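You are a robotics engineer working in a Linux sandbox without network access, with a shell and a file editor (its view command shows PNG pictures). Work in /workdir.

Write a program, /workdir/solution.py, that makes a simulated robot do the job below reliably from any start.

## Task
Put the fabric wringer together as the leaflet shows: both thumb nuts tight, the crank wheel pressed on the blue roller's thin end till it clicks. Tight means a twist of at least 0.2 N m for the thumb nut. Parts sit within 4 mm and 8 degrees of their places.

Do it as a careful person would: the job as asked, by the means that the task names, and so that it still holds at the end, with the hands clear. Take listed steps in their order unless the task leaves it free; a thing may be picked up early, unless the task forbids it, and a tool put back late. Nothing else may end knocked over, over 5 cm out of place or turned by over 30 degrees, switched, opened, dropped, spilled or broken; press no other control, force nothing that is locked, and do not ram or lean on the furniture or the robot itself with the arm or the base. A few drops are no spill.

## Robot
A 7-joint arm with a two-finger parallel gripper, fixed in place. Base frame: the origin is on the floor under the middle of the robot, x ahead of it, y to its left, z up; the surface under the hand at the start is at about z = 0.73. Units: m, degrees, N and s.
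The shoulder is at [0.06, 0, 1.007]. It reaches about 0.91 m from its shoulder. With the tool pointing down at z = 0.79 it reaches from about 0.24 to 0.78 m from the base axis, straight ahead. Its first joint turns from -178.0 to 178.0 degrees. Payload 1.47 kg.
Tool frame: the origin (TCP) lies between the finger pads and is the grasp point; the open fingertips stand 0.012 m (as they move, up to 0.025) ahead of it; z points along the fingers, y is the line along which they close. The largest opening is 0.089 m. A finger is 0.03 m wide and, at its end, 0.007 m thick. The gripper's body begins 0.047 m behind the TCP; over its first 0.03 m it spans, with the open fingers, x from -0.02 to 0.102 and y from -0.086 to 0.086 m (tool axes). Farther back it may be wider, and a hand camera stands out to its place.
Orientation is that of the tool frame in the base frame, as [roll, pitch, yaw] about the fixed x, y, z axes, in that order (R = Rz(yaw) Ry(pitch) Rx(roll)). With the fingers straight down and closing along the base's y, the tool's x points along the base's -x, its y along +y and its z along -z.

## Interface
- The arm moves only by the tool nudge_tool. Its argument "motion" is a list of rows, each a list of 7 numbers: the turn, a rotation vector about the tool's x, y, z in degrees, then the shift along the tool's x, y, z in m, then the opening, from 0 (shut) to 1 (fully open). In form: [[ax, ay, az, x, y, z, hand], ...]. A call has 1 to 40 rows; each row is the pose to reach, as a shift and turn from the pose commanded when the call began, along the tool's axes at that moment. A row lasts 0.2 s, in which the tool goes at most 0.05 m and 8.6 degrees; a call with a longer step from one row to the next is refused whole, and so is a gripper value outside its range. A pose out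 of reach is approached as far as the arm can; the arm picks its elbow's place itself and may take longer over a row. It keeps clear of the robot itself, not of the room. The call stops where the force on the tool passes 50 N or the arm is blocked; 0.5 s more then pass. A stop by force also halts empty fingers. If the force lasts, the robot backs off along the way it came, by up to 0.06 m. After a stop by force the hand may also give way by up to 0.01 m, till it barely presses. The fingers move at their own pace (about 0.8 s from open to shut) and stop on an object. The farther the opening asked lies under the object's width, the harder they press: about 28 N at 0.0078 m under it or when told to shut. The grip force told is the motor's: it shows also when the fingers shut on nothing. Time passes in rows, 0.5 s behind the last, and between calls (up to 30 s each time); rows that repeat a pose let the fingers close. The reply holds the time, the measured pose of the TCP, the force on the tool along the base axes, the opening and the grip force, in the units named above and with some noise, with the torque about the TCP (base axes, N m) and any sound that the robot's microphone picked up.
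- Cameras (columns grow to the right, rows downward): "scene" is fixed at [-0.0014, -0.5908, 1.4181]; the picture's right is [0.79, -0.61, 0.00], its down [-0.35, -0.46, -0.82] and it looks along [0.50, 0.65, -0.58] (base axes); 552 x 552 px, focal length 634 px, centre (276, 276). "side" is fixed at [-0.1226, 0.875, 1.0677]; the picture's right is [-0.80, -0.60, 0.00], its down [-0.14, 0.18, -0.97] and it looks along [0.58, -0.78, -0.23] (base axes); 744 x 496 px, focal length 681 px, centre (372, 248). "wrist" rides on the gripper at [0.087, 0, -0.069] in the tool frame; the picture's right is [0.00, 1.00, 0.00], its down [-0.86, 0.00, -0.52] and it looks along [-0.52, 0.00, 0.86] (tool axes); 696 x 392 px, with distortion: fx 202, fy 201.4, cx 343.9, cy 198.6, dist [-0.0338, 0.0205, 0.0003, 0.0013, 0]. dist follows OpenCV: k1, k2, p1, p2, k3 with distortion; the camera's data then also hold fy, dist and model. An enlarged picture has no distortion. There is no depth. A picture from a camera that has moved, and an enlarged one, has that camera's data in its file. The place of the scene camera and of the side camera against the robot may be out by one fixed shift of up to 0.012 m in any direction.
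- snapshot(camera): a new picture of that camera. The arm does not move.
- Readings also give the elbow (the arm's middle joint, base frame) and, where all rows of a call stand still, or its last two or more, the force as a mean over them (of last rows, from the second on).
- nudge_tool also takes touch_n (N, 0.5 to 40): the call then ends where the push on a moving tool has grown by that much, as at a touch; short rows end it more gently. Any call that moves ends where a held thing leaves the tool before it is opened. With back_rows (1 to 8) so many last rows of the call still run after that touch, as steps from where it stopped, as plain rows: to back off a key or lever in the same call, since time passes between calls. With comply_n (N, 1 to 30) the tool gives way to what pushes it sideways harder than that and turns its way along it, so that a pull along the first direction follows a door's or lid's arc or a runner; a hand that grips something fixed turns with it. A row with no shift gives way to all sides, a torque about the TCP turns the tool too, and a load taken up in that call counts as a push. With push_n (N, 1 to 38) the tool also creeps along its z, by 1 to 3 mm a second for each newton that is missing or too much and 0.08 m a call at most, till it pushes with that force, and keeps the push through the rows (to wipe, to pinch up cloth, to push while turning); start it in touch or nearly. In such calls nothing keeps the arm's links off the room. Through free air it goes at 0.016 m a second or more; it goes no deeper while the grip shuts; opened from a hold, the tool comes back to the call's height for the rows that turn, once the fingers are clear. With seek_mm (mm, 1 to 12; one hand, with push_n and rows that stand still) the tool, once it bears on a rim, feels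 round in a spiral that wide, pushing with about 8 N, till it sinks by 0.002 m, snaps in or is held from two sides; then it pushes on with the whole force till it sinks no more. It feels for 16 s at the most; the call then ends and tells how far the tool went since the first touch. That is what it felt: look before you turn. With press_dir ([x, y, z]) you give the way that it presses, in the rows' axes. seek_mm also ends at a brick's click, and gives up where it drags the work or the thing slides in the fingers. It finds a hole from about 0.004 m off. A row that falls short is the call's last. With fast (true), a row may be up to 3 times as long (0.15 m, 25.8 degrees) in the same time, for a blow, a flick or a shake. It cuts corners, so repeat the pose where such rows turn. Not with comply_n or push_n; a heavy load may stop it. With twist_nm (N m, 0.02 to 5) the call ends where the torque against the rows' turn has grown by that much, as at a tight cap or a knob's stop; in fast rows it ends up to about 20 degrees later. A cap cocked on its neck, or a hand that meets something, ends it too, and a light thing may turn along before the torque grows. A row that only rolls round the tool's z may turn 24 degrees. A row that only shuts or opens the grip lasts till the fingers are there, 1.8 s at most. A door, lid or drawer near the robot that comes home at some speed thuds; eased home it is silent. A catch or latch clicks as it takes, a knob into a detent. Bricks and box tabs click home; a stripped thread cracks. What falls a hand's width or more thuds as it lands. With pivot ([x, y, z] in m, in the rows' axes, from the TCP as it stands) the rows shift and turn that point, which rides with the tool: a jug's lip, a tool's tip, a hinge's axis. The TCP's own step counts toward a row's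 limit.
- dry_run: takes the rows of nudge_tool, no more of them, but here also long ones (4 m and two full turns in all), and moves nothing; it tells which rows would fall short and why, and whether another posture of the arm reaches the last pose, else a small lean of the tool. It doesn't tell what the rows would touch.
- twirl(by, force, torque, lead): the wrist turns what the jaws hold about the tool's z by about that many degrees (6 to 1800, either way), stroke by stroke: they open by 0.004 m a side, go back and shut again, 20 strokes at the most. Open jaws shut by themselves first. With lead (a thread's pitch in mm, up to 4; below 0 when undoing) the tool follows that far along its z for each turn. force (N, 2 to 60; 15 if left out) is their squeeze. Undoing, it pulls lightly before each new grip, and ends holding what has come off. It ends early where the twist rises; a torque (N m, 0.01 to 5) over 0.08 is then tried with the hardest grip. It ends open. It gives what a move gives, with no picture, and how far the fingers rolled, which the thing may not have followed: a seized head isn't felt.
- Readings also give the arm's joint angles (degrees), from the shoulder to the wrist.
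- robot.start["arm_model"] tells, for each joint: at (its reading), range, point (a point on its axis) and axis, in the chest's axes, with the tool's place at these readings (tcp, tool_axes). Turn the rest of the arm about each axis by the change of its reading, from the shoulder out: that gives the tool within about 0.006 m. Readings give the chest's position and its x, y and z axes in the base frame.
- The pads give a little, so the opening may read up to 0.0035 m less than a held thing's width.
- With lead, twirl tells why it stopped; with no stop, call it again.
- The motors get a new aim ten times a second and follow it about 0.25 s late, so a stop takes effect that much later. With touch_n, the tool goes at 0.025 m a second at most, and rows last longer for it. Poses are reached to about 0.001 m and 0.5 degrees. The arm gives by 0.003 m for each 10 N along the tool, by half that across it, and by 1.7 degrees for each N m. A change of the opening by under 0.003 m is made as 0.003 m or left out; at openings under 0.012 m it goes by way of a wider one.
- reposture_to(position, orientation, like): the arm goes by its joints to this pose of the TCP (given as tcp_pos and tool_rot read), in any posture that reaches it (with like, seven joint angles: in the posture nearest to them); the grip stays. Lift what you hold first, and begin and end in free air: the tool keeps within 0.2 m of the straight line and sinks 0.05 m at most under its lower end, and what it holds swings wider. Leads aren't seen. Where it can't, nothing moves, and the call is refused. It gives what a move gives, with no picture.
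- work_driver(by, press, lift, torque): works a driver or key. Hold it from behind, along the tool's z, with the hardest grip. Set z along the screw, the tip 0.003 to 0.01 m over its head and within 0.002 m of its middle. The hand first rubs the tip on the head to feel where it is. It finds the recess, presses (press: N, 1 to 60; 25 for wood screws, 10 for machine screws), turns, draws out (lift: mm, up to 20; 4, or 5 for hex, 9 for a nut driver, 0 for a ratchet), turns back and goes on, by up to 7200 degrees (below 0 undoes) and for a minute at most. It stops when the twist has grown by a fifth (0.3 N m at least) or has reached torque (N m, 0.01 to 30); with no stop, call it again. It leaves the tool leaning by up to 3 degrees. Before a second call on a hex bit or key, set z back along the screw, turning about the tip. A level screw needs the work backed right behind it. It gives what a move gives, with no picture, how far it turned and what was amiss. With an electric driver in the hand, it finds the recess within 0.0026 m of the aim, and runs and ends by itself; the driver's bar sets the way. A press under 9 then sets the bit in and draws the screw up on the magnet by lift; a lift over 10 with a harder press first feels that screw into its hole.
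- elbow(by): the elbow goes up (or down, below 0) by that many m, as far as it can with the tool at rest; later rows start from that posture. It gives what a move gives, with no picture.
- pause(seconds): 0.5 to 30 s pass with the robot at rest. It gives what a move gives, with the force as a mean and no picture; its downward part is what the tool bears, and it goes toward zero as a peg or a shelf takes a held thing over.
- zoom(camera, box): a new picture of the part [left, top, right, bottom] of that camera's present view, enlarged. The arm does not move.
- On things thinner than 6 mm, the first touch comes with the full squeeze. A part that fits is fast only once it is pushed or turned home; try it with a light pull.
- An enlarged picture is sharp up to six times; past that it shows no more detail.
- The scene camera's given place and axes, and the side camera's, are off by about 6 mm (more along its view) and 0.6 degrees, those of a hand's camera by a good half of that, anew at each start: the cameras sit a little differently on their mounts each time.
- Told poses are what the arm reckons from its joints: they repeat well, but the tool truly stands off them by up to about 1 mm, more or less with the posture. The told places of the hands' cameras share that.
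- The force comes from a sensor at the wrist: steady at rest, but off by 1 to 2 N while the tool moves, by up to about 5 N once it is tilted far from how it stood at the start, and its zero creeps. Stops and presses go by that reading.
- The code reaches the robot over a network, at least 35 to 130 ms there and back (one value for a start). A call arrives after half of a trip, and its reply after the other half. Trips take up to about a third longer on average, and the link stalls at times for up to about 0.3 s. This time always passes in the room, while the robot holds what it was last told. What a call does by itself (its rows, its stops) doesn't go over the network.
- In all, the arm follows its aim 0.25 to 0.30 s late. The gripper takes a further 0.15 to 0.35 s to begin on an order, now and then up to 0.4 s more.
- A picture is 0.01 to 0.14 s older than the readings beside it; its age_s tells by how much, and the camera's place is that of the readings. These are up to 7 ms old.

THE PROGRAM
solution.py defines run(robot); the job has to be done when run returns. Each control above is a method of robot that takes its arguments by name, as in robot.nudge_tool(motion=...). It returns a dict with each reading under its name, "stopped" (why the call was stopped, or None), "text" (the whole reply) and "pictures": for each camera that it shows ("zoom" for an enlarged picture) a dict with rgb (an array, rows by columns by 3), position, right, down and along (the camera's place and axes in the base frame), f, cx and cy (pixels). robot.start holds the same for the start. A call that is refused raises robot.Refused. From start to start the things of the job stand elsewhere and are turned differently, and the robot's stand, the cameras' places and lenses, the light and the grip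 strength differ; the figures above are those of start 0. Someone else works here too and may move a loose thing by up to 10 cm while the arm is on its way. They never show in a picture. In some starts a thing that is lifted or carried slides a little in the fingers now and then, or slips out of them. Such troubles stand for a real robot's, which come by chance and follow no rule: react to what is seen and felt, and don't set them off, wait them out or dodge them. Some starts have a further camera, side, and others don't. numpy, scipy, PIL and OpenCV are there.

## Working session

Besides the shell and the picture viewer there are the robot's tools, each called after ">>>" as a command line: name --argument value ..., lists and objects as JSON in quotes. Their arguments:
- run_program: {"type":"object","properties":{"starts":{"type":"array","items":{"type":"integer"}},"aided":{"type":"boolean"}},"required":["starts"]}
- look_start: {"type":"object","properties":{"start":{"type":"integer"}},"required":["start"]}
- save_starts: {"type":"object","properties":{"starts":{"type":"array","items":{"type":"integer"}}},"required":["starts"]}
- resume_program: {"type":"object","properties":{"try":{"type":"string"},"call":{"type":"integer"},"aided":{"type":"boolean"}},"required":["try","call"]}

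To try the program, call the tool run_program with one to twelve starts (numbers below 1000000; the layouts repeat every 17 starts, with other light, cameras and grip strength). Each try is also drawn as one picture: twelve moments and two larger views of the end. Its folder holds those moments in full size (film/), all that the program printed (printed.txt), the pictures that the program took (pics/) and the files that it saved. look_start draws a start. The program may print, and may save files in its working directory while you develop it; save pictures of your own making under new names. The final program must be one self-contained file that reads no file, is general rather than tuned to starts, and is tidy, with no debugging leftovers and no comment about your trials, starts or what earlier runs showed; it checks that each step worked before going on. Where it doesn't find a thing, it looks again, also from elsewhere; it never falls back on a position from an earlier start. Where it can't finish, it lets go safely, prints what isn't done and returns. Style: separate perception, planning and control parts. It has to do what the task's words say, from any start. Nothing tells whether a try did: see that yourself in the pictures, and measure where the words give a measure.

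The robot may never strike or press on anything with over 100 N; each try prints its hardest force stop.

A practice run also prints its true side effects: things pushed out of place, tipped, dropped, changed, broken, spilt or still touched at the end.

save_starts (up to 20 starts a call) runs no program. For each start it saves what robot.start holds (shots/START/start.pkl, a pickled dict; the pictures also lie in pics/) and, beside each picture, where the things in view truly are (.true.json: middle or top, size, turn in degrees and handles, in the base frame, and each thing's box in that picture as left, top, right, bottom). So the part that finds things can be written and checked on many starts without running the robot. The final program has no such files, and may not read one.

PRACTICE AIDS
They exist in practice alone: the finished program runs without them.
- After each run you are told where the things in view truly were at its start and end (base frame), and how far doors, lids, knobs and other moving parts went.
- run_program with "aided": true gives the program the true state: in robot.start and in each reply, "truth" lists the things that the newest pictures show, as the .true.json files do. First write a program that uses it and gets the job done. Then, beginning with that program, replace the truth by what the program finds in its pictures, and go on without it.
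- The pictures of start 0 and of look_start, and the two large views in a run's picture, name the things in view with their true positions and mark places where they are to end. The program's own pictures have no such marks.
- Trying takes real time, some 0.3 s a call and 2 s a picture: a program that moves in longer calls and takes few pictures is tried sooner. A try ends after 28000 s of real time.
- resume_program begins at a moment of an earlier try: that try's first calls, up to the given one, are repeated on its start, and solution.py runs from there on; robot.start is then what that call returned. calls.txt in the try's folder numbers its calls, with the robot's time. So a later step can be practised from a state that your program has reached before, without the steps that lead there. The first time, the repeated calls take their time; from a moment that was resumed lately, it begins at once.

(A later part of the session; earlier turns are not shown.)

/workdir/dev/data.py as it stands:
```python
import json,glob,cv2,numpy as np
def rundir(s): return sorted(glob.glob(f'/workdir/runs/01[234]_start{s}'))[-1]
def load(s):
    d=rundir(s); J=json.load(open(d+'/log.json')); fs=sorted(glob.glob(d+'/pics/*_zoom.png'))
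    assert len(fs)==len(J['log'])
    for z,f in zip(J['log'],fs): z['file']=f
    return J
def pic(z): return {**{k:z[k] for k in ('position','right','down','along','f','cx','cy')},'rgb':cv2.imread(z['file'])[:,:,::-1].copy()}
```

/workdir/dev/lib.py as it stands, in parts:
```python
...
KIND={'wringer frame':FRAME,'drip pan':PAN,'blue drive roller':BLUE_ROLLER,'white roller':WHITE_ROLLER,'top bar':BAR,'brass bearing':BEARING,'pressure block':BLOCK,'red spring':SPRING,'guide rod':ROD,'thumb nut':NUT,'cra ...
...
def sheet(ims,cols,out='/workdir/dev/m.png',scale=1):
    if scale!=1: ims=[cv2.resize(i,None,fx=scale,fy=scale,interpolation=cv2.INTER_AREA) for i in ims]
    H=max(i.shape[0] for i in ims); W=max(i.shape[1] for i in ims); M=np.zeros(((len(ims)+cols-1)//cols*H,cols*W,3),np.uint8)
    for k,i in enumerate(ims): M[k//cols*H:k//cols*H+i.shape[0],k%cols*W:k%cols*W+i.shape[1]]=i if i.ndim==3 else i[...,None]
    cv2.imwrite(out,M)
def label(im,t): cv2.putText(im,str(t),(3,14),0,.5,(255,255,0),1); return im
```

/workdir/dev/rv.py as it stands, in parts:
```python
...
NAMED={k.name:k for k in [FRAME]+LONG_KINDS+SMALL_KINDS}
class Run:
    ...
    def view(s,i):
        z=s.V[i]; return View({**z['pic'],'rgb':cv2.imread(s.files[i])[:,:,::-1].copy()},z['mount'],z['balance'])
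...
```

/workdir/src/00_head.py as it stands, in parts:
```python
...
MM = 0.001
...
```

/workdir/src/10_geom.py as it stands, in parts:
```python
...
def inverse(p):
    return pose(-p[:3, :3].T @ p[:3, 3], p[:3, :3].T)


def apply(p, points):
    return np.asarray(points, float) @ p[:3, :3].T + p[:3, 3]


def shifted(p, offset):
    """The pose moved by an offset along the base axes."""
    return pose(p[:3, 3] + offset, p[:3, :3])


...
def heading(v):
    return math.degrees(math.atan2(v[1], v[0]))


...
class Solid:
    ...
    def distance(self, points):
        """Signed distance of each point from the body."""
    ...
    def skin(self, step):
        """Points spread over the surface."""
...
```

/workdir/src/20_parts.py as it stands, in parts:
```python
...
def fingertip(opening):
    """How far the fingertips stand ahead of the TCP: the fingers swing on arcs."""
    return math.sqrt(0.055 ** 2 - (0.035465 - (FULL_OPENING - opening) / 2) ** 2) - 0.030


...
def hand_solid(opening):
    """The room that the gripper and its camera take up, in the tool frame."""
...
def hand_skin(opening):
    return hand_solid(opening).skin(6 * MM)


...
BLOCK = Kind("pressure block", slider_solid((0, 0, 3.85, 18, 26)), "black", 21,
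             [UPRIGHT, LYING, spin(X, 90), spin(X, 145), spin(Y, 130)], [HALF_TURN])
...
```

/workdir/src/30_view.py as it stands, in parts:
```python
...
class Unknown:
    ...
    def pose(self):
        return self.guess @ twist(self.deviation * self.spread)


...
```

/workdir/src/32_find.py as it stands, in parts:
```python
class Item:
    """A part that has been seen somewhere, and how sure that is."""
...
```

```bash
cd /workdir && cat src/70_job.py; cat dev/debug.py; cat dev/build.sh dev/ed.py
```

```text
class Assembly:
    """Fits the parts one by one, checks each, and tries again after a setback."""

    TRIES = 8
    OFFSETS = np.array([(0, 0), (0, 0), (0, 1), (0, -1), (1, 0), (-1, 0)]) * 2 * MM
    THREAD, PITCH_MM, TIGHT = 6 * MM, 1.0, 0.35

    def __init__(self, robot):
        self.arm = Arm(robot)
        self.bench = Bench(TABLE_HEIGHT)
        camera = HandCamera(robot, self.arm.tool)
        self.planner = Planner(Kinematics(robot.start), self.bench, camera.told[:3, 3])
        self.hand = Hand(self.arm, self.planner)
        self.scout = Scout(self.hand, camera)
        self.plan, self.origin, self.aims = None, None, []

    def persist(self, name, action):
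        """Does a thing, anew after each setback, till it works or has failed too often."""
        for attempt in range(1, self.TRIES + 1):
            try:
                return action(attempt)
            except Setback as setback:
                print(f"{name}: {setback}")
                self.planner.spurned += self.aims
                self.aims = []
                self.recover()
        raise Setback(f"{name}: given up")

    def recover(self):
        """Gets the hand clear, and takes note if it has lost its part."""
        if self.hand.load and self.arm.width < self.hand.load.kind.across / 2:
            self.hand.load = None
        self.hand.rise()

    def get_ready(self, _):
        self.scout.calibrate(self.scout.find_frame())
        self.scout.touch_base()
        self.scout.survey(LONG_KINDS + SMALL_KINDS, least=3)
        self.bench.note_layout()

    # Taking and setting down

    def approach(self, item, plan):
        """Hovers over a part and looks.  Returns whether the plan still suits what it sees."""
        self.arm.opening = plan.opening
        outlook = self.hand.free_pose(hovering(plan.pick))
        if item.kind in SMALL_KINDS and self.planner.hidden(item, outlook):
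            outlook = [*self.scout.vantages(item), outlook][0]
        self.hand.travel(outlook)
        before = item.pose
        self.scout.confirm(item)
        distance, angle = gap_between(before, item.pose)
        plan.pick = item.pose @ inverse(before) @ plan.pick
        return distance < 8 * MM and angle < 7 and self.planner.suits(item, plan)

    def take(self, item, planning):
        """Picks a part up as a planning function says.  Returns whether there was a way."""
        for _ in range(4):
            plan = planning(item)
            if plan is None:
                return False
            self.aims = [plan.pick]
            if self.approach(item, plan):
                self.plan, self.origin = plan, plan.pick @ inverse(plan.grip.pose)
                self.hand.pick(item, plan)
                return True
        raise Setback("the part doesn't keep still")

    def measure_load(self):
        load = self.hand.load
        view = self.scout.look(apply(self.arm.tool, load.surroundings(0.01)))
        self.hand.load = measure_load(view, load, self.arm.tool, self.hand.body())

    def set_down(self, goal):
        """Puts the part that is in the fingers down at a pose on the mat."""
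        self.hand.travel(self.hand.free_pose(shifted(goal @ inverse(self.hand.load.pose), 0.04 * Z)))
        self.measure_load()
        load = self.hand.load
        tool = goal @ inverse(load.pose)
        self.hand.move(shifted(tool, self.arm.aim[2, 3] * Z - tool[2, 3] * Z), shifted(tool, 0.012 * Z))
        self.arm.feel(shifted(tool, -3 * MM * Z), 3, 0.002)
        self.bench.loose.append(Item(load.kind, goal))
        self.hand.let_go()

    def fetch(self, step):
        """Gets a part for the step into the fingers, held so that it can go into its place."""
        kind = step.kind
        for _ in range(5):
            if not any(item.kind is kind for item in self.bench.loose):
                self.scout.survey([kind], first=self.bench.on_mat(self.arm.tool)[:3, 3])
            items = [item for item in self.bench.loose if item.kind is kind]
            if not items:
                raise Setback("it is nowhere to be seen")
            plans = {item: self.planner.plan_fitting(item, step) for item in items}
            item = min(items, key=lambda i: plans[i].cost - i.merit if plans[i] else np.inf)
            if self.take(item, lambda i: self.planner.plan_fitting(i, step)):
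                return
            if kind in LONG_KINDS or not self.take(item, self.planner.plan_shifting):
                raise Setback("the hand can't get at it")
            self.set_down(self.plan.goal)
        raise Setback("it doesn't come to lie so that it can be fitted")

    # Fitting

    def tool_at(self, step, seat, rise):
        """The tool pose that holds the part that far out from its seat."""
        return self.bench.frame @ shifted(seat, rise * step.way) @ inverse(self.hand.load.pose)

    def rise_of(self, step, seat):
        """How far out from its seat the part in the fingers is."""
        where = inverse(self.bench.frame) @ self.arm.tool @ self.hand.load.pose
        return (where[:3, 3] - seat[:3, 3]) @ step.way

    def sight(self, step, seat):
        """Measures the frame and the part in the fingers in one picture."""
        load = self.hand.load
        points = [apply(self.arm.tool, load.surroundings(0.01)),
                  Item(load.kind, self.bench.frame @ seat).surroundings(0.05)]
        view = self.scout.look(np.vstack(points))
        self.hand.load = measure_load(view, load, self.arm.tool, self.hand.body())
        if not self.scout.track_frame(view):
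            self.scout.refind_frame()
            raise Setback("the frame has been moved")

    def line_up(self, step):
        """Brings the part to just before its entry.  Returns its seat and height of release."""
        load, grip = self.hand.load, self.plan.grip
        _, goal, drop = self.planner.best_put(None, grip,
                                              [self.bench.frame @ s for s in step.seats], step.drops)
        if goal is None:
            raise Setback("the hand can't get it to its place")
        seat, self.aims = inverse(self.bench.frame) @ goal, [shifted(goal @ grip.pose, drop * Z)]
        start = max(step.entry, drop) + 0.012
        near = self.tool_at(step, seat, start)
        lowest = apply(near @ load.pose, load.kind.skin)[:, 2].min()
        top = self.bench.height + FRAME.solid.bounds[1, 2] + 0.015
        self.hand.travel(self.hand.free_pose(shifted(near, max(0, top - lowest) * Z)))
        self.sight(step, seat)
        near = self.tool_at(step, seat, start)
        over = pose(near[:3, 3] * (1, 1, 0) + self.arm.aim[:3, 3] * Z, self.arm.aim[:3, :3])
        self.hand.move(over, near, stride=0.02)
        self.sight(step, seat)
        return seat, drop

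    def lower(self, step, seat, rise):
        """Goes straight on till the part is that far out from its seat, or meets something."""
        way = self.bench.frame[:3, :3] @ step.way
        target = shifted(self.arm.aim, (rise - self.rise_of(step, seat)) * way)
        self.arm.feel(target, 4, 0.003)

    def ease_in(self, step, seat, rise):
        """Lowers the part to a height, and lets the edges guide it.  Returns whether it got there."""
        self.lower(step, seat, rise - 2 * MM)
        for newtons in (6, 9, 12):
            if self.rise_of(step, seat) > rise:
                self.arm.push(self.bench.frame[:3, :3] @ -step.way, newtons)
        return self.rise_of(step, seat) < rise

    def enter(self, step, seat, stop):
        """Gets the part past its entry and lowers it to a height over its seat."""
        across = np.cross(step.way, Y), Y
        for number, offset in enumerate(self.OFFSETS):
            aimed, start = shifted(seat, offset @ across), max(step.entry, stop) + 4 * MM
            self.hand.move(self.tool_at(step, aimed, start), stride=0.005)
            if number:
                self.sight(step, seat)
                self.hand.move(self.tool_at(step, aimed, start))
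            stages = sorted({max(step.entry - 8 * MM, stop + 2 * MM), stop + 2 * MM}, reverse=True)
            if all(self.ease_in(step, seat, rise) for rise in stages):
                return
            self.hand.move(shifted(self.arm.aim, (start - self.rise_of(step, seat)) * Z), stride=0.005)
        raise Setback("it doesn't go into its place")

    def tighten(self, seat):
        """Turns the nut that sits on its stud down till it is tight."""
        self.hand.load = None
        self.arm.set_opening(NUT.across + 8 * MM)
        grip = pose(apply(self.bench.frame @ seat, self.THREAD * Z), turn(Z, heading(self.arm.aim[:3, 0])))
        self.hand.move(grip @ pose(self.plan.grip.pose[:3, 3], downward(0)))
        start = self.arm.tool[2, 3]
        for _ in range(5):
            if self.arm.twirl(1080, self.PITCH_MM, self.TIGHT):
                if start - self.arm.tool[2, 3] < self.THREAD / 2:
                    raise Setback("it binds before it is down")
                return
        raise Setback("it doesn't come tight")

    def press_on(self, step, seat):
        """Pushes the wheel onto the roller's thin end till it clicks."""
        self.arm.sounds.clear()
        for offset in self.OFFSETS:
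            aimed = shifted(seat, offset @ (Z, Y))
            self.hand.move(self.tool_at(step, aimed, step.entry + 5 * MM), stride=0.005)
            self.arm.feel(self.tool_at(step, aimed, step.entry - 8 * MM), 4, 0.002)
            if self.rise_of(step, seat) > step.entry - 6.5 * MM and not self.arm.sounds:
                continue
            for newtons in (4, 6, 6, 6, 6):
                if not any("snap" in sound for sound in self.arm.sounds):
                    self.arm.feel(self.tool_at(step, aimed, -6 * MM), newtons, 0.002)
            self.hand.move(self.tool_at(step, aimed, 0), stride=0.002)
            if any("snap" in sound for sound in self.arm.sounds):
                return
        raise Setback("it doesn't click")

    def check(self, step):
        """Looks whether the part sits in its place; if it lies near it, it counts as loose."""
        seat = step.seats[0]
        seen = self.scout.sight_fitted(step)
        if seen is None:
            raise Setback("it isn't in its place")
        where = seen.nearest_likeness(self.bench.frame @ seat)
        distance, angle = gap_between(self.bench.frame @ seat, where)
        if distance > 3 * MM or angle > (2.5 if step.kind in LONG_KINDS else 7):
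            self.bench.loose.append(seen)
            raise Setback("it doesn't sit right")
        self.bench.fitted.append((step.kind, seat))

    def fit(self, step, attempt):
        if self.hand.load and attempt % 3 == 0:
            self.set_down(self.origin)
        if not self.hand.load:
            self.fetch(step)
        seat, drop = self.line_up(step)
        if step.kind is WHEEL:
            self.press_on(step, seat)
        elif step.kind is NUT:
            self.enter(step, seat, self.THREAD)
            self.tighten(seat)
        else:
            self.enter(step, seat, drop)
        self.hand.let_go()
        self.check(step)

    def withdraw(self):
        """Sets down what is still in the fingers and takes the hand away."""
        if self.hand.load:
            self.set_down(self.origin)
        self.hand.rise()
        self.hand.travel(self.hand.aloft(self.arm.aim))


def run(robot):
    assembly = Assembly(robot)
    try:
        assembly.persist("frame", assembly.get_ready)
        for step in LEAFLET:
            assembly.persist(step.kind.name, functools.partial(assembly.fit, step))
        print("The wringer is assembled.")
    except Setback:
        missing = LEAFLET[len(assembly.bench.fitted):]
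        print("Not fitted:", ", ".join(step.kind.name for step in missing))
    try:
        assembly.withdraw()
    except Setback as setback:
        print(f"Withdrawing: {setback}")


# ---------------- development logging ----------------
import time as _time, pickle as _pickle, traceback as _tb, sys as _sys, os as _os
np.set_printoptions(precision=1,suppress=True,linewidth=200)
class _D: log=None; n=0; A=None; truth=None; views=[]; t=0; robot=None
def L(*a): print(f'{_D.n} {_D.t:.0f}s',*a,file=_D.log,flush=True)
_KIND={'wringer frame':FRAME,'drip pan':PAN,'blue drive roller':BLUE_ROLLER,'white roller':WHITE_ROLLER,'top bar':BAR,'brass bearing':BEARING,'pressure block':BLOCK,'red spring':SPRING,'guide rod':ROD,'thumb nut':NUT,'crank wheel':WHEEL}
class _Robot:
    def __init__(s,r): s.r=r; s.start=r.start; s.Refused=r.Refused
    def __getattr__(s,name):
        def call(**k):
            r=getattr(s.r,name)(**k); _D.n+=1; _D.t=r.get('time_s',_D.t)
            if name=='zoom':
                if 'truth' in r: _D.truth=r['truth'] if isinstance(r['truth'],list) else r['truth']['things']
                z=r['pictures']['zoom']; A=_D.A
                _D.views.append(dict(n=_D.n,pic={q:z[q] for q in z if q!='rgb'},tool=A.arm.tool,width=A.arm.width,mount=A.scout.camera.mount,balance=A.scout.camera.balance,frame=A.bench.frame,height=A.bench.height,
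                  fitted=[(q.name,p) for q,p in A.bench.fitted],loose=[(i.kind.name,i.pose,i.merit) for i in A.bench.loose],load=A.hand.load and (A.hand.load.kind.name,A.hand.load.pose),truth=_D.truth,by=_sys._getframe(3).f_code.co_name))
            odd=[l for l in r.get('text','').split('\n') if l.startswith('heard') or 'out of reach' in l]
            if (r.get('stopped') and 'as much as was asked' not in r['stopped']) or (odd and name!='dry_run'): L('  !',name,r.get('stopped'),*odd)
            if name=='dry_run' and 'every row is in reach' not in r['text']: L('  dry',r['text'][:160])
            return r
        return call
def _true(kind,near):
    c=[t for t in _D.truth or [] if _KIND.get(t['name']) is kind]
    if not c: return ''
    t=min(c,key=lambda t:np.linalg.norm(t['centre']-near)); return f"true{(t['centre']-near)*1e3} tilt{t['tilt']}"
def _wrap(cls,name,after=None,before=None):
    f=getattr(cls,name) if cls else globals()[name]
    def g(*a,**k):
        b=before(*a,**k) if before else None
        r=f(*a,**k)
        if after: after(r,b,*a,**k)
        return r
    setattr(cls,name,g) if cls else globals().__setitem__(name,g)
def _d(a,b): m=inverse(a)@b; return f'{m[:3,3]*1e3}{rotation_vector(m[:3,:3])}'
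def _tilt(T): return round(angle_between(T[:3,2],-Z))
def _fr(s):
    p=inverse(_D.A.bench.frame)@s.tool if _D.A.bench.frame is not None else s.tool
    return p[:3,3]*1e3
_wrap(Scout,'calibrate',lambda r,b,s,f:L('calib',_d(np.eye(4),s.camera.mount),s.bench.frame[:3,3]*1e3))
_wrap(Scout,'touch_base',lambda r,b,s:L('touch',_d(np.eye(4),s.camera.mount),s.bench.frame[:3,3]*1e3))
_wrap(Scout,'survey',lambda r,b,s,*a,**k:L('survey',*[f'{i.kind.name.split()[-1]}{i.merit*100:.0f}' for i in s.bench.loose]))
_wrap(Scout,'confirm',lambda r,b,s,i:L(' confirm',i.kind.name,f'pic{len(_D.views)-1}',_d(b,i.pose),'up',round(i.pose[2,2],2),'z',round((i.pose[2,3]-s.bench.height)*1e3,1),_true(i.kind,i.middle)),lambda s,i:i.pose)
_wrap(None,'find',lambda r,b,v,kinds,*a,**k:L('  find',*[f'{i.kind.name.split()[-1]}{i.merit*100:.0f}' for i in r]))
_wrap(None,'measure_load',lambda r,b,v,l,*a:L('  load',f'pic{len(_D.views)-1}',round(r.merit,2),_d(pose(.015*Z),r.pose@inverse(l.pose)@pose(.015*Z))))
_refine=refine
def refine(item,*a,**k):
    r=_refine(item,*a,**k); _D.last=r; return r
_wrap(Scout,'track_frame',lambda r,b,s,v:L('  frame',f'pic{len(_D.views)-1}',round(_D.last.merit,2),_d(b,_D.last.pose)),lambda s,v:s.bench.frame)
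_wrap(Scout,'sight_fitted',lambda r,b,s,st:(lambda seat:L(' fitted',st.kind.name,r and (round(r.merit,2),_d(s.bench.frame@pose(seat[:3,3]),r.nearest_likeness(s.bench.frame@seat)@inverse(pose(rotation=seat[:3,:3])))),f'pic{len(_D.views)-1}',_true(st.kind,apply(s.bench.frame@seat,st.kind.solid.middle))))(st.seats[0]))
_wrap(Arm,'feel',lambda r,b,s,t,*a:L('  feel',r,'from',b[0],'at',_fr(s),'off',_D.A.bench.frame[:3,:3].T@(s.tool[:3,3]-t[:3,3])*1e3,'F',s.force-b[1],'T',np.round((s.torque-b[2])*100),'w',s.width),lambda s,t,*a:(_D.A.bench.frame[:3,:3].T@(s.tool[:3,3]-s.aim[:3,3])*1e3,s.force,s.torque))
_wrap(Arm,'push',lambda r,b,s,d,n:L('  push',n,'at',_fr(s),'F',s.force-b[0],'T',np.round((s.torque-b[1])*100),'turn',rotation_vector(s.tool[:3,:3]@b[2][:3,:3].T),'w',s.width),lambda s,*a:(s.force,s.torque,s.tool))
_wrap(Assembly,'ease_in',lambda r,b,s,st,seat,rise:L('  ease',r,round(rise*1e3,1),(apply(inverse(s.bench.frame)@s.arm.tool,s.hand.load.pose[:3,3])-seat[:3,3])*1e3))
_wrap(Arm,'twirl',lambda r,b,s,*a:L('  twirl',r,_fr(s),s.text.split('fingers rolled')[-1][:30].replace('\n',' ')))
_wrap(Arm,'reposture',lambda r,b,s,*a:L('  reposture',s.joints))
_wrap(Hand,'pick',None,lambda s,i,p:L(' pick',i.kind.name,'cost',round(p.cost,1),'tilt',_tilt(p.pick),_tilt(p.goal@p.grip.pose),'drop',round(p.drop*1e3),'open',round(p.opening*1e3),s.arm.joints.round()))
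_wrap(Assembly,'fit',None,lambda s,st,n:L('STEP',st.kind.name,n))
_wrap(Assembly,'recover',None,lambda s:L('SETBACK',_sys.exc_info()[1],[f.name for f in _tb.extract_tb(_sys.exc_info()[2]) if f.name!='g'][1:]))
_init=Assembly.__init__
def _i(s,r): _init(s,r); _D.A=s
Assembly.__init__=_i
_run=run
def run(robot):
    _D.log=open('log.txt','w'); t0=_time.time()
    try: _run(_Robot(robot))
    finally:
        _pickle.dump(_D.views,open('views.pkl','wb')); print('real',round(_time.time()-t0),'cpu',round(_time.process_time()))
cd /workdir; if [ "$1" = clean ]; then cat src/*.py > solution.py; else cat src/*.py dev/debug.py $1 > solution.py; fi; python -m py_compile solution.py && rm -rf __pycache__
import glob
def sub(prefix,old,new,count=1):
    f=glob.glob(f'/workdir/src/{prefix}*')[0]; s=open(f).read()
    assert s.count(old)>=1,(f,old[:70]); assert count==0 or s.count(old)==count,(f,'count',s.count(old),old[:70])
    open(f,'w').write(s.replace(old,new))
def redo(prefix,start,end,new):
    """replace from the line starting with start up to (not including) end"""
    f=glob.glob(f'/workdir/src/{prefix}*')[0]; s=open(f).read()
    assert s.count(start)==1,(f,s.count(start),start); i=s.index(start); j=len(s) if end is None else s.index(end,i+1)
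    open(f,'w').write(s[:i]+new+s[j:])
```

```bash
cd /workdir && cat dev/rv.py dev/lib.py; grep -n -A14 "STEP top bar 1" runs/022_start15/log.txt; grep -n -B6 -A3 "SETBACK" runs/022_start15/log.txt | head -90; ls runs/022_start15 runs/022_start15/film
```

```text
exec(open('/workdir/dev/lib.py').read())
NAMED={k.name:k for k in [FRAME]+LONG_KINDS+SMALL_KINDS}
class Run:
    def __init__(s,name):
        s.d=glob.glob(f'/workdir/runs/{name}*')[0]; s.V=pickle.load(open(s.d+'/views.pkl','rb')); s.files=sorted(glob.glob(s.d+'/pics/*_zoom.png'),key=lambda f:int(f.split('/')[-1].split('_')[0]))
    def view(s,i):
        z=s.V[i]; return View({**z['pic'],'rgb':cv2.imread(s.files[i])[:,:,::-1].copy()},z['mount'],z['balance'])
    def hand(s,i): return hand_solid(round(s.V[i]['width'],4)),s.V[i]['tool']
    def fitted(s,i): return [(NAMED[n].room,s.V[i]['frame']@p) for n,p in s.V[i]['fitted']]
    def load(s,i): z=s.V[i]['load']; return z and Item(NAMED[z[0]],z[1])
def crop(im,v,P,half,size=348):
    c=v.project(P); h=half*v.scale(P); k=size/(2*h)
    return cv2.warpAffine(im,np.array([[k,0,size/2-k*(c[0]-.5)],[0,k,size/2-k*(c[1]-.5)]]),(size,size),flags=cv2.INTER_CUBIC),lambda p:(p-c)*k+size/2
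def closeup(v,P,half,sightings,size=348,gain=1.6):
    im,f=crop(np.clip(v.rgb[:,:,::-1]*float(gain),0,255).astype(np.uint8),v,P,half,size)
    for s,col in zip(sightings,[(255,0,255),(0,255,255),(255,255,0)]):
        for p in f(s.trace()[1]): cv2.circle(im,(int(p[0]),int(p[1])),1,col,-1)
    return im
import sys,glob,time,pickle,json; sys.path.insert(0,'/workdir/dev')
for _f in sorted(glob.glob('/workdir/src/*.py')): exec(compile(open(_f).read(),_f,'exec'))
from data import *
np.set_printoptions(precision=2,suppress=True,linewidth=170)
KIND={'wringer frame':FRAME,'drip pan':PAN,'blue drive roller':BLUE_ROLLER,'white roller':WHITE_ROLLER,'top bar':BAR,'brass bearing':BEARING,'pressure block':BLOCK,'red spring':SPRING,'guide rod':ROD,'thumb nut':NUT,'crank wheel':WHEEL}
def truepose(t):
    k=KIND[t['name']]
    if k in(BLUE_ROLLER,WHITE_ROLLER,ROD): R=turn(Z,t['yaw']+90)@turn(Y,90)
    else: R=turn(Z,t['yaw'])
    mid=k.solid.middle.copy()
    if k is FRAME: mid[2]=0.08
    return pose(np.array(t['centre'])-R@mid,R)
def overlay(view,sightings,gain=1.2):
    im=np.clip(view.rgb[:,:,::-1]*float(gain),0,255).astype(np.uint8).copy()
    for s in sightings:
        for p in s.trace()[1]:
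            x,y=int(p[0]),int(p[1])
            if 1<=x<im.shape[1] and 0<=y<im.shape[0]: im[y,x]=(255,0,255); im[y,x-1]=(255,255,255)
    return im
def sheet(ims,cols,out='/workdir/dev/m.png',scale=1):
    if scale!=1: ims=[cv2.resize(i,None,fx=scale,fy=scale,interpolation=cv2.INTER_AREA) for i in ims]
    H=max(i.shape[0] for i in ims); W=max(i.shape[1] for i in ims); M=np.zeros(((len(ims)+cols-1)//cols*H,cols*W,3),np.uint8)
    for k,i in enumerate(ims): M[k//cols*H:k//cols*H+i.shape[0],k%cols*W:k%cols*W+i.shape[1]]=i if i.ndim==3 else i[...,None]
    cv2.imwrite(out,M)
def label(im,t): cv2.putText(im,str(t),(3,14),0,.5,(255,255,0),1); return im
181:256 405s STEP top bar 1
182-259 411s   find bar97
183-259 411s  confirm top bar pic49 [-0.2 -1.1  0. ][ 0.  0. -0.] up 1.0 z 0.5 true[-1.2  1.1 -0.6] tilt0
184-259 411s  pick top bar cost 0.5 tilt 0 0 drop 0 open 72 [ 64.  45.  31.  80. -24.  62. -36.]
185-261 415s   feel False from [ 0.4  0.3 -0.4] at [-304.2 -109.2   24.1] off [ 0.4  0.1 -0.3] F [0.1 0.  0.4] T [-1.  2.  0.] w 0.072
186-266 423s   load pic50 0.96 [-0.3  0.4  0.6][-0.   0.  -0.2]
187-266 423s   frame pic50 0.0 [0.  0.  0.4][ 0.  0. -0.]
188-269 427s   find
189-272 431s   find
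190-275 437s   find
191-275 437s SETBACK the frame is nowhere to be seen ['fit', 'line_up', 'sight', 'refind_frame']
192-275 437s STEP top bar 2
193-278 444s   load pic54 0.95 [-0.1  0.3 -0.2][-0. -0.  0.]
194-278 444s   frame pic54 0.0 [0.  0.  0.4][ 0.  0. -0.]
195-281 448s   find
44-71 120s  fitted bearing (1.05, '[ 0.6 -0.2  0.3][ 0.3 -1.4  0.1]') pic15 true[-0.3  0.3 -0.4] tilt0
45-71 120s STEP bearing 1
46-74 126s   find bearing92
47-74 126s  confirm bearing pic16 [-0.2  0.1  0.2][0.  0.3 1.9] up 1.0 z 0.0 true[-0.5  1.6 -0.1] tilt0
48-74 126s  pick bearing cost 2.1 tilt 0 0 drop 62 open 28 [ 28.   1.  31. 139.  -0.  40.  17.]
49-76 130s   feel True from [0.7 0.1 0.2] at [   9.5 -196.    35.1] off [0.5 0.5 7.6] F [-0.3  0.3  0.4] T [-4. -5.  0.] w 0.0283
50:76 130s SETBACK the fingers met something on the way down ['fit', 'fetch', 'take', 'pick']
51-77 131s STEP bearing 2
52-80 134s   find bearing93
53-80 134s  confirm bearing pic17 [0.2 0.1 0. ][-0.   0.  -0.1] up 1.0 z 0.0 true[-0.3  1.5 -0.1] tilt0
54-80 134s  pick bearing cost 3.7 tilt 0 0 drop 62 open 28 [ 28.   1.  32. 139.  -1.  40.  16.]
55-82 138s   feel True from [ 0.2  0.1 -0.5] at [   8.7 -195.5   35. ] off [-0.1  1.   7.5] F [-0.1  0.3  0.6] T [-3. -2.  0.] w 0.0283
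56:82 138s SETBACK the fingers met something on the way down ['fit', 'fetch', 'take', 'pick']
57-83 139s STEP bearing 3
58-87 148s   find bearing95
59-87 148s  confirm bearing pic18 [ 0.8 -1.3 -0. ][-0. -0. -0.] up 1.0 z 0.0 true[-0.7  0.1 -0.1] tilt0
60-87 148s  pick bearing cost 3.7 tilt 0 0 drop 62 open 28 [  20.    1.   40.  139.   -1.   40. -164.]
61-89 152s   feel True from [ 0.3 -0.2 -0.3] at [   7.8 -194.6   34.7] off [-0.3  0.7  7.2] F [0.  0.1 1. ] T [-5. -2. -1.] w 0.0283
62:89 152s SETBACK the fingers met something on the way down ['fit', 'fetch', 'take', 'pick']
63-90 153s STEP bearing 4
64-93 157s   find bearing97
65-93 157s  confirm bearing pic19 [0.  0.2 0. ][-0.   0.   0.3] up 1.0 z 0.0 true[-0.6  0.2 -0.2] tilt0
--
157-222 352s STEP spring 1
158-225 359s   find spring95
159-225 359s  confirm spring pic43 [ 1.6  1.6 -0.5][ 0.1  0.  -0. ] up 1.0 z 0.0 true[-0.3  0.8 -0.1] tilt0
160-225 359s  pick spring cost 0.4 tilt 0 0 drop 5 open 30 [ 52.   9.  31. 128.  -6.  45.   7.]
161-227 363s   feel False from [ 0.5 -0.6  0. ] at [-166.2 -223.3   39.4] off [ 0.5 -0.1 -0.4] F [ 0.1 -0.1 -0.3] T [2. 2. 0.] w 0.0296
162-231 368s   ! nudge_tool stopped in row 8: the held thing left the tool; the commanded pose is now the measured one
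163:231 368s SETBACK the part left the fingers ['fit', 'line_up', 'travel', 'move', 'move']
164-231 368s STEP spring 2
165-234 371s   find spring82
166-234 371s survey bar94 wheel92 nut85 nut83 spring82 rod66 rod65
--
185-261 415s   feel False from [ 0.4  0.3 -0.4] at [-304.2 -109.2   24.1] off [ 0.4  0.1 -0.3] F [0.1 0.  0.4] T [-1.  2.  0.] w 0.072
186-266 423s   load pic50 0.96 [-0.3  0.4  0.6][-0.   0.  -0.2]
187-266 423s   frame pic50 0.0 [0.  0.  0.4][ 0.  0. -0.]
188-269 427s   find
189-272 431s   find
190-275 437s   find
191:275 437s SETBACK the frame is nowhere to be seen ['fit', 'line_up', 'sight', 'refind_frame']
192-275 437s STEP top bar 2
193-278 444s   load pic54 0.95 [-0.1  0.3 -0.2][-0. -0.  0.]
194-278 444s   frame pic54 0.0 [0.  0.  0.4][ 0.  0. -0.]
195-281 448s   find
196-284 452s   find
197-287 458s   find
198:287 458s SETBACK the frame is nowhere to be seen ['fit', 'line_up', 'sight', 'refind_frame']
199-287 458s STEP top bar 3
200-290 465s   load pic58 0.94 [-0.3 -0.4  2.7][ 0.1 -0.1  0. ]
201-292 469s   feel True from [-0.3 -0.2  0. ] at [-305.1 -109.3   26.7] off [-0.2  0.3  2.5] F [ 0.3 -0.6  1.5] T [ 7. 11.  3.] w 0.0559
--
205-300 478s   feel False from [-0.1 -0.2 -0.2] at [-305.  -108.9   24.4] off [0.1 0.2 0.1] F [0.4 0.2 0.2] T [-3.  6.  0.] w 0.0723
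206-306 490s   load pic60 0.97 [-0.   0.2  0.6][-0.1 -0.  -0.1]
207-306 490s   frame pic60 0.0 [0.  0.  0.4][ 0.  0. -0.]
208-309 495s   find
209-312 499s   find
210-315 506s   find
211:315 506s SETBACK the frame is nowhere to be seen ['fit', 'line_up', 'sight', 'refind_frame']
212-315 506s STEP top bar 4
213-318 509s   load pic64 0.98 [0.1 0.1 0.1][0. 0. 0.]
214-318 509s   frame pic64 0.0 [0.  0.  0.4][ 0.  0. -0.]
215-321 514s   find
216-324 518s   find
217-327 524s   find
218:327 524s SETBACK the frame is nowhere to be seen ['fit', 'line_up', 'sight', 'refind_frame']
219-327 524s STEP top bar 5
220-330 528s   load pic68 0.98 [ 0.3  0.1 -0.1][-0.  -0.  -0.1]
221-330 528s   frame pic68 0.0 [0.  0.  0.4][ 0.  0. -0.]
222-333 533s   find
223-336 537s   find
224-339 544s   find
225:339 544s SETBACK the frame is nowhere to be seen ['fit', 'line_up', 'sight', 'refind_frame']
226-339 544s STEP top bar 6
227-342 551s   load pic72 0.95 [-1.1  0.1 -0.3][-0.2 -0.1  0. ]
228-344 555s   feel True from [ 0.1 -0.2  0.2] at [-305.  -109.2   24.4] off [0.7 0.3 2.5] F [ 0.1 -0.8  2.3] T [ -6. -11.  -7.] w 0.0559
--
232-352 564s   feel False from [ 0.2 -0.3  0.6] at [-304.8 -109.2   24.4] off [ 0.5 -0.2  0.1] F [0.4 0.2 0.3] T [-3.  6. -1.] w 0.0723
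233-357 572s   load pic74 0.96 [-0.2  0.4  0.5][ 0.3  0.1 -0. ]
234-357 572s   frame pic74 0.0 [0.  0.  0.4][ 0.  0. -0.]
235-360 576s   find
236-363 580s   find
237-366 586s   find
238:366 586s SETBACK the frame is nowhere to be seen ['fit', 'line_up', 'sight', 'refind_frame']
239-366 586s STEP top bar 7
240-369 593s   load pic78 0.96 [-1.2  0.3 -0.3][0.1 0.1 0. ]
241-369 593s   frame pic78 0.0 [0.  0.  0.4][ 0.  0. -0.]
242-372 597s   find
243-375 601s   find
244-378 607s   find
runs/022_start15:
calls.txt
film
film.png
log.txt
pics
printed.txt
solution.py
views.pkl

runs/022_start15/film:
00_0s.png
01_32s.png
02_73s.png
03_94s.png
04_118s.png
05_148s.png
06_215s.png
07_268s.png
08_334s.png
09_413s.png
10_580s.png
11_647s.png
```

```bash
cd /workdir && cat > dev/a.py <<'E'
exec(open('/workdir/dev/rv.py').read())
R=Run('022_start15')
ims=[]
for i in (16,49,50,51,52,53):
    ims.append(label(R.view(i).rgb[:,:,::-1].copy(),i))
sheet(ims,2)
E
OMP_NUM_THREADS=1 python dev/a.py; tail -n 12 runs/022_start15/printed.txt; cat dev/data.py
```

```text
bearing: the fingers met something on the way down
spring: the part left the fingers
top bar: the frame is nowhere to be seen
top bar: the frame is nowhere to be seen
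top bar: the frame is nowhere to be seen
top bar: the frame is nowhere to be seen
top bar: the frame is nowhere to be seen
top bar: the frame is nowhere to be seen
top bar: the frame is nowhere to be seen
top bar: the frame is nowhere to be seen
Not fitted: top bar, thumb nut, thumb nut, guide rod, guide rod, crank wheel
real 735 cpu 53
import json,glob,cv2,numpy as np
def rundir(s): return sorted(glob.glob(f'/workdir/runs/01[234]_start{s}'))[-1]
def load(s):
    d=rundir(s); J=json.load(open(d+'/log.json')); fs=sorted(glob.glob(d+'/pics/*_zoom.png'))
    assert len(fs)==len(J['log'])
    for z,f in zip(J['log'],fs): z['file']=f
    return J
def pic(z): return {**{k:z[k] for k in ('position','right','down','along','f','cx','cy')},'rgb':cv2.imread(z['file'])[:,:,::-1].copy()}
```

View /workdir/dev/m.png

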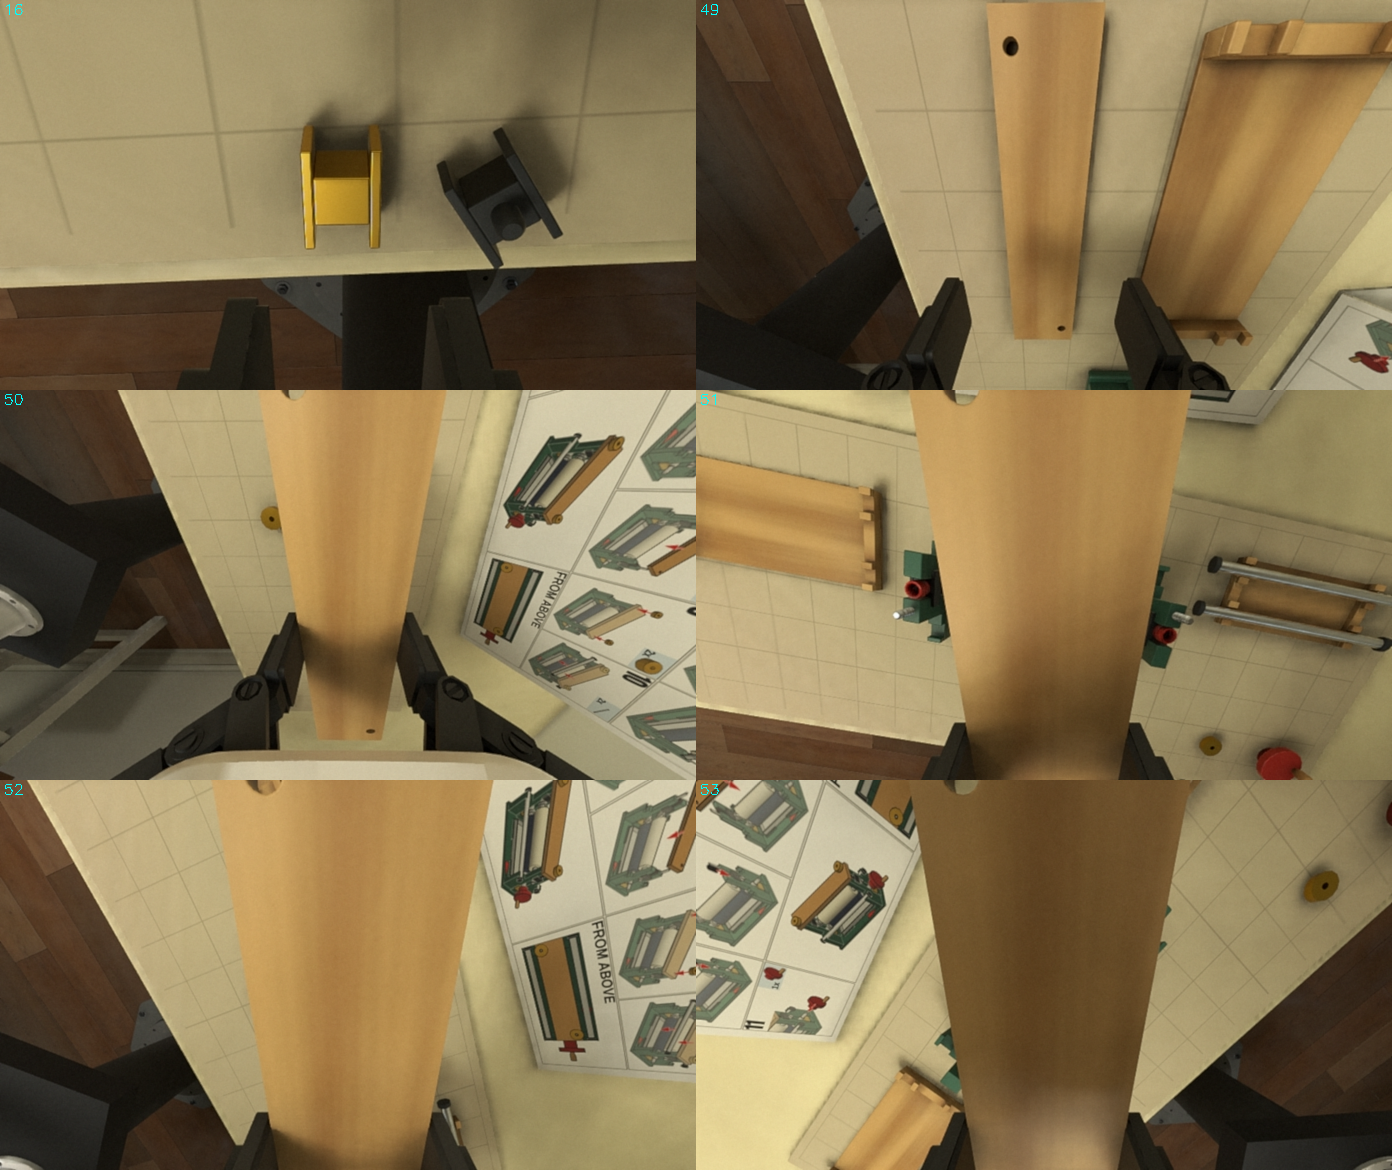

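```bash
cd /workdir && cat > dev/a.py <<'E'
exec(open('/workdir/dev/rv.py').read())
R=Run('022_start0')
ims=[]
for i in (47,48):
    ims.append(label(R.view(i).rgb[:,:,::-1].copy(),i))
f=sorted(glob.glob(R.d+'/film/*.png'))
ims.append(cv2.imread(f[-1]))
sheet(ims,2)
E
OMP_NUM_THREADS=1 python dev/a.py; sed -n 63,72p runs/022_start15/log.txt; tail -n 8 runs/022_start0/calls.txt | cut -c1-200
```

```text
90 153s STEP bearing 4
93 157s   find bearing97
93 157s  confirm bearing pic19 [0.  0.2 0. ][-0.   0.   0.3] up 1.0 z 0.0 true[-0.6  0.2 -0.2] tilt0
93 157s  pick bearing cost 3.7 tilt 15 15 drop 50 open 28 [  24.  -11.   39.  155.    5.   20. -164.]
95 160s   feel False from [-0.3  0.3 -0.1] at [   8.1 -201.    30. ] off [ 0.1  0.2 -0.3] F [-0.1  0.   0. ] T [-1. -1. -1.] w 0.0283
101 171s   load pic20 0.94 [-0.7  0.6  0. ][0. 0. 0.]
101 171s   frame pic20 0.84 [-0.3  0.3 -0.9][0. 0. 0.]
103 172s   load pic21 0.94 [0.3 0.  0. ][0. 0. 0.]
103 172s   frame pic21 0.85 [0.  0.1 0.1][ 0.  0. -0.]
105 176s   feel False from [-0.3  0.4 -0.8] at [-105.8    6.2  153.7] off [-0.2  0.3 -0.9] F [-0.1  0.3  0.4] T [-7. -6.  2.] w 0.0213
252 411.8 s nudge_tool
253 412.0 s dry_run
254 414.6 s nudge_tool
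255 414.8 s dry_run
256 418.8 s nudge_tool
257 418.9 s zoom
258 419.7 s dry_run
259 421.3 s nudge_tool
```

View /workdir/dev/m.png

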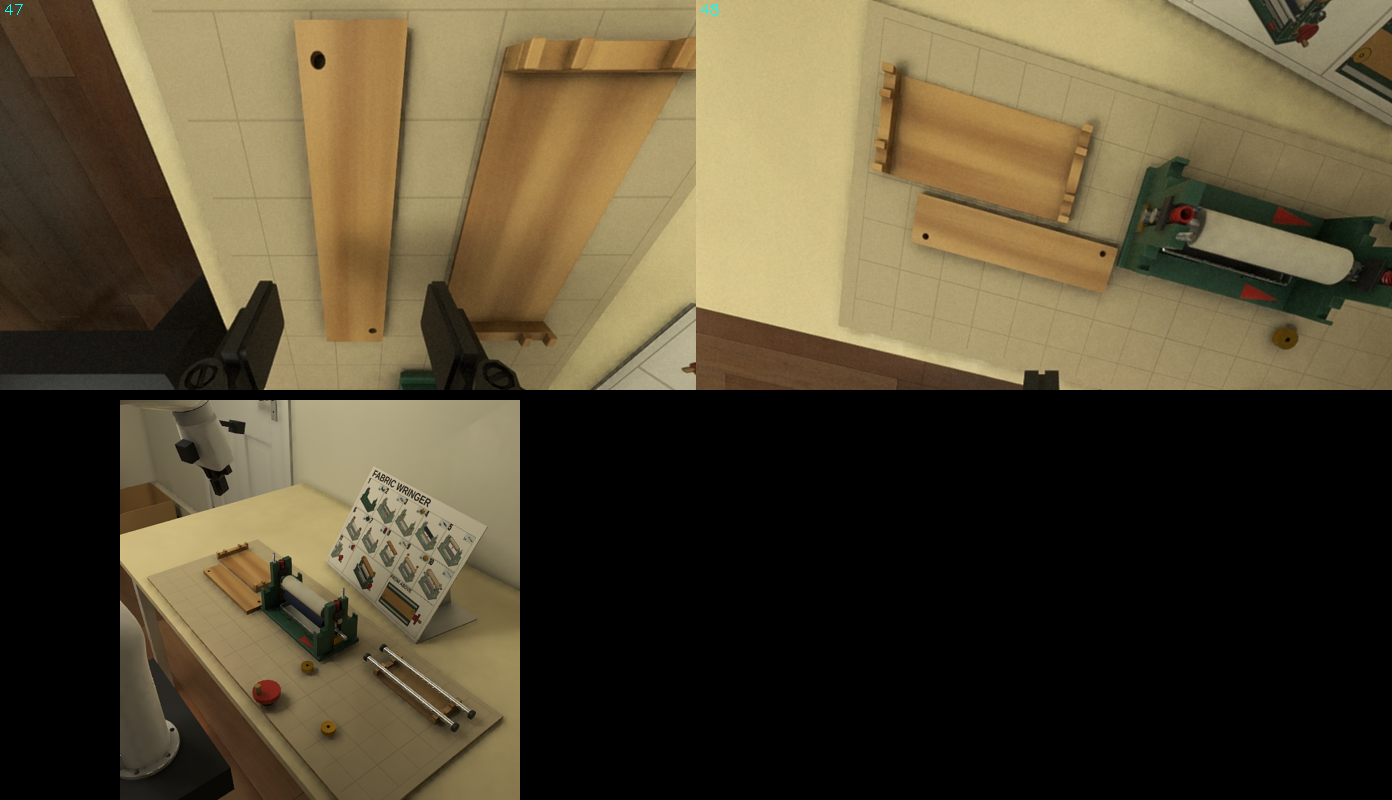

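```bash
cd /workdir && cat > dev/a.py <<'E'
exec(open('/workdir/dev/rv.py').read())
R=Run('022_start15')
for i in (16,17,18,19):
    z=R.V[i+1]
    F=z['frame']
    for n,p,m in z['loose']:
        if n in('pressure block','bearing'):
            it=Item(NAMED[n],p)
            ts=[t for t in R.V[i]['truth'] if KIND.get(t['name']) is it.kind]
            if not ts: continue
            t=min(ts,key=lambda t:np.linalg.norm(t['centre']-it.middle))
            if np.linalg.norm(t['centre']-it.middle)<0.02: print(i,n,apply(inverse(F),it.middle)*1e3,(t['centre']-it.middle)*1e3,round(heading(p[:3,0]),1),t['yaw'],round(m,2))
z=R.V[17]
tool=pose(apply(z['frame'],np.array([9.5,-196,35.1])*MM),z['tool'][:3,:3])
for n,p,m in z['loose']:
    if n=='pressure block':
        for o in (0.0283,):
            pts=apply(tool,hand_solid(o).skin(1*MM)); d=BLOCK.solid.distance(apply(inverse(p),pts)); k=d.argmin(); print(d[k]*1e3,apply(inverse(tool),pts[k])*1e3, fingertip(o))
            pts=apply(shifted(tool,-0.0076*Z),hand_skin(o)); d=BLOCK.solid.distance(apply(inverse(p),pts)); print(' coarse',d.min()*1e3)
            pts=apply(shifted(tool,-0.0076*Z),hand_solid(o).skin(1*MM)); d=BLOCK.solid.distance(apply(inverse(p),pts)); print(' fine',d.min()*1e3)
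E
OMP_NUM_THREADS=1 python dev/a.py
```

```text
16 pressure block [ -83.53 -102.62   12.85] [-1.34  0.79  0.09] 128.4 128.0 0.81
16 pressure block [  52.89 -202.1    13.44] [-0.64  0.56 -0.49] 166.5 166.0 0.69
16 bearing [   8.97 -196.49    9.08] [-0.52  1.56 -0.14] 133.7 133.0 0.92
17 pressure block [ -83.53 -102.62   12.85] [-1.34  0.79  0.09] 128.4 128.0 0.81
17 pressure block [  52.62 -201.74   13.46] [ 0.29  1.12 -0.52] 166.3 166.0 0.69
17 bearing [   8.8  -196.57    9.09] [-0.34  1.51 -0.14] 133.6 133.0 0.93
18 pressure block [ -83.53 -102.62   12.85] [-1.34  0.79  0.09] 128.4 128.0 0.81
18 pressure block [  52.29 -200.83   13.46] [-0.12  0.24 -0.52] 165.8 166.0 0.69
18 bearing [   8.08 -195.3     9.08] [-0.73  0.1  -0.14] 133.6 133.0 0.95
19 pressure block [ -83.53 -102.62   12.85] [-1.34  0.79  0.09] 128.4 128.0 0.81
19 pressure block [  52.31 -200.55   13.34] [-0.33  0.06 -0.4 ] 164.7 164.0 0.69
80.07746819980284 [ 18.   -55.   -29.25] 0.024752203380320685
 coarse 75.9429801746347
 fine 75.9429801746347
0.6449269650794288 [ 2.   26.15 16.75] 0.024752203380320685
 coarse 1.4949488476815025
 fine 0.661544624408359
```

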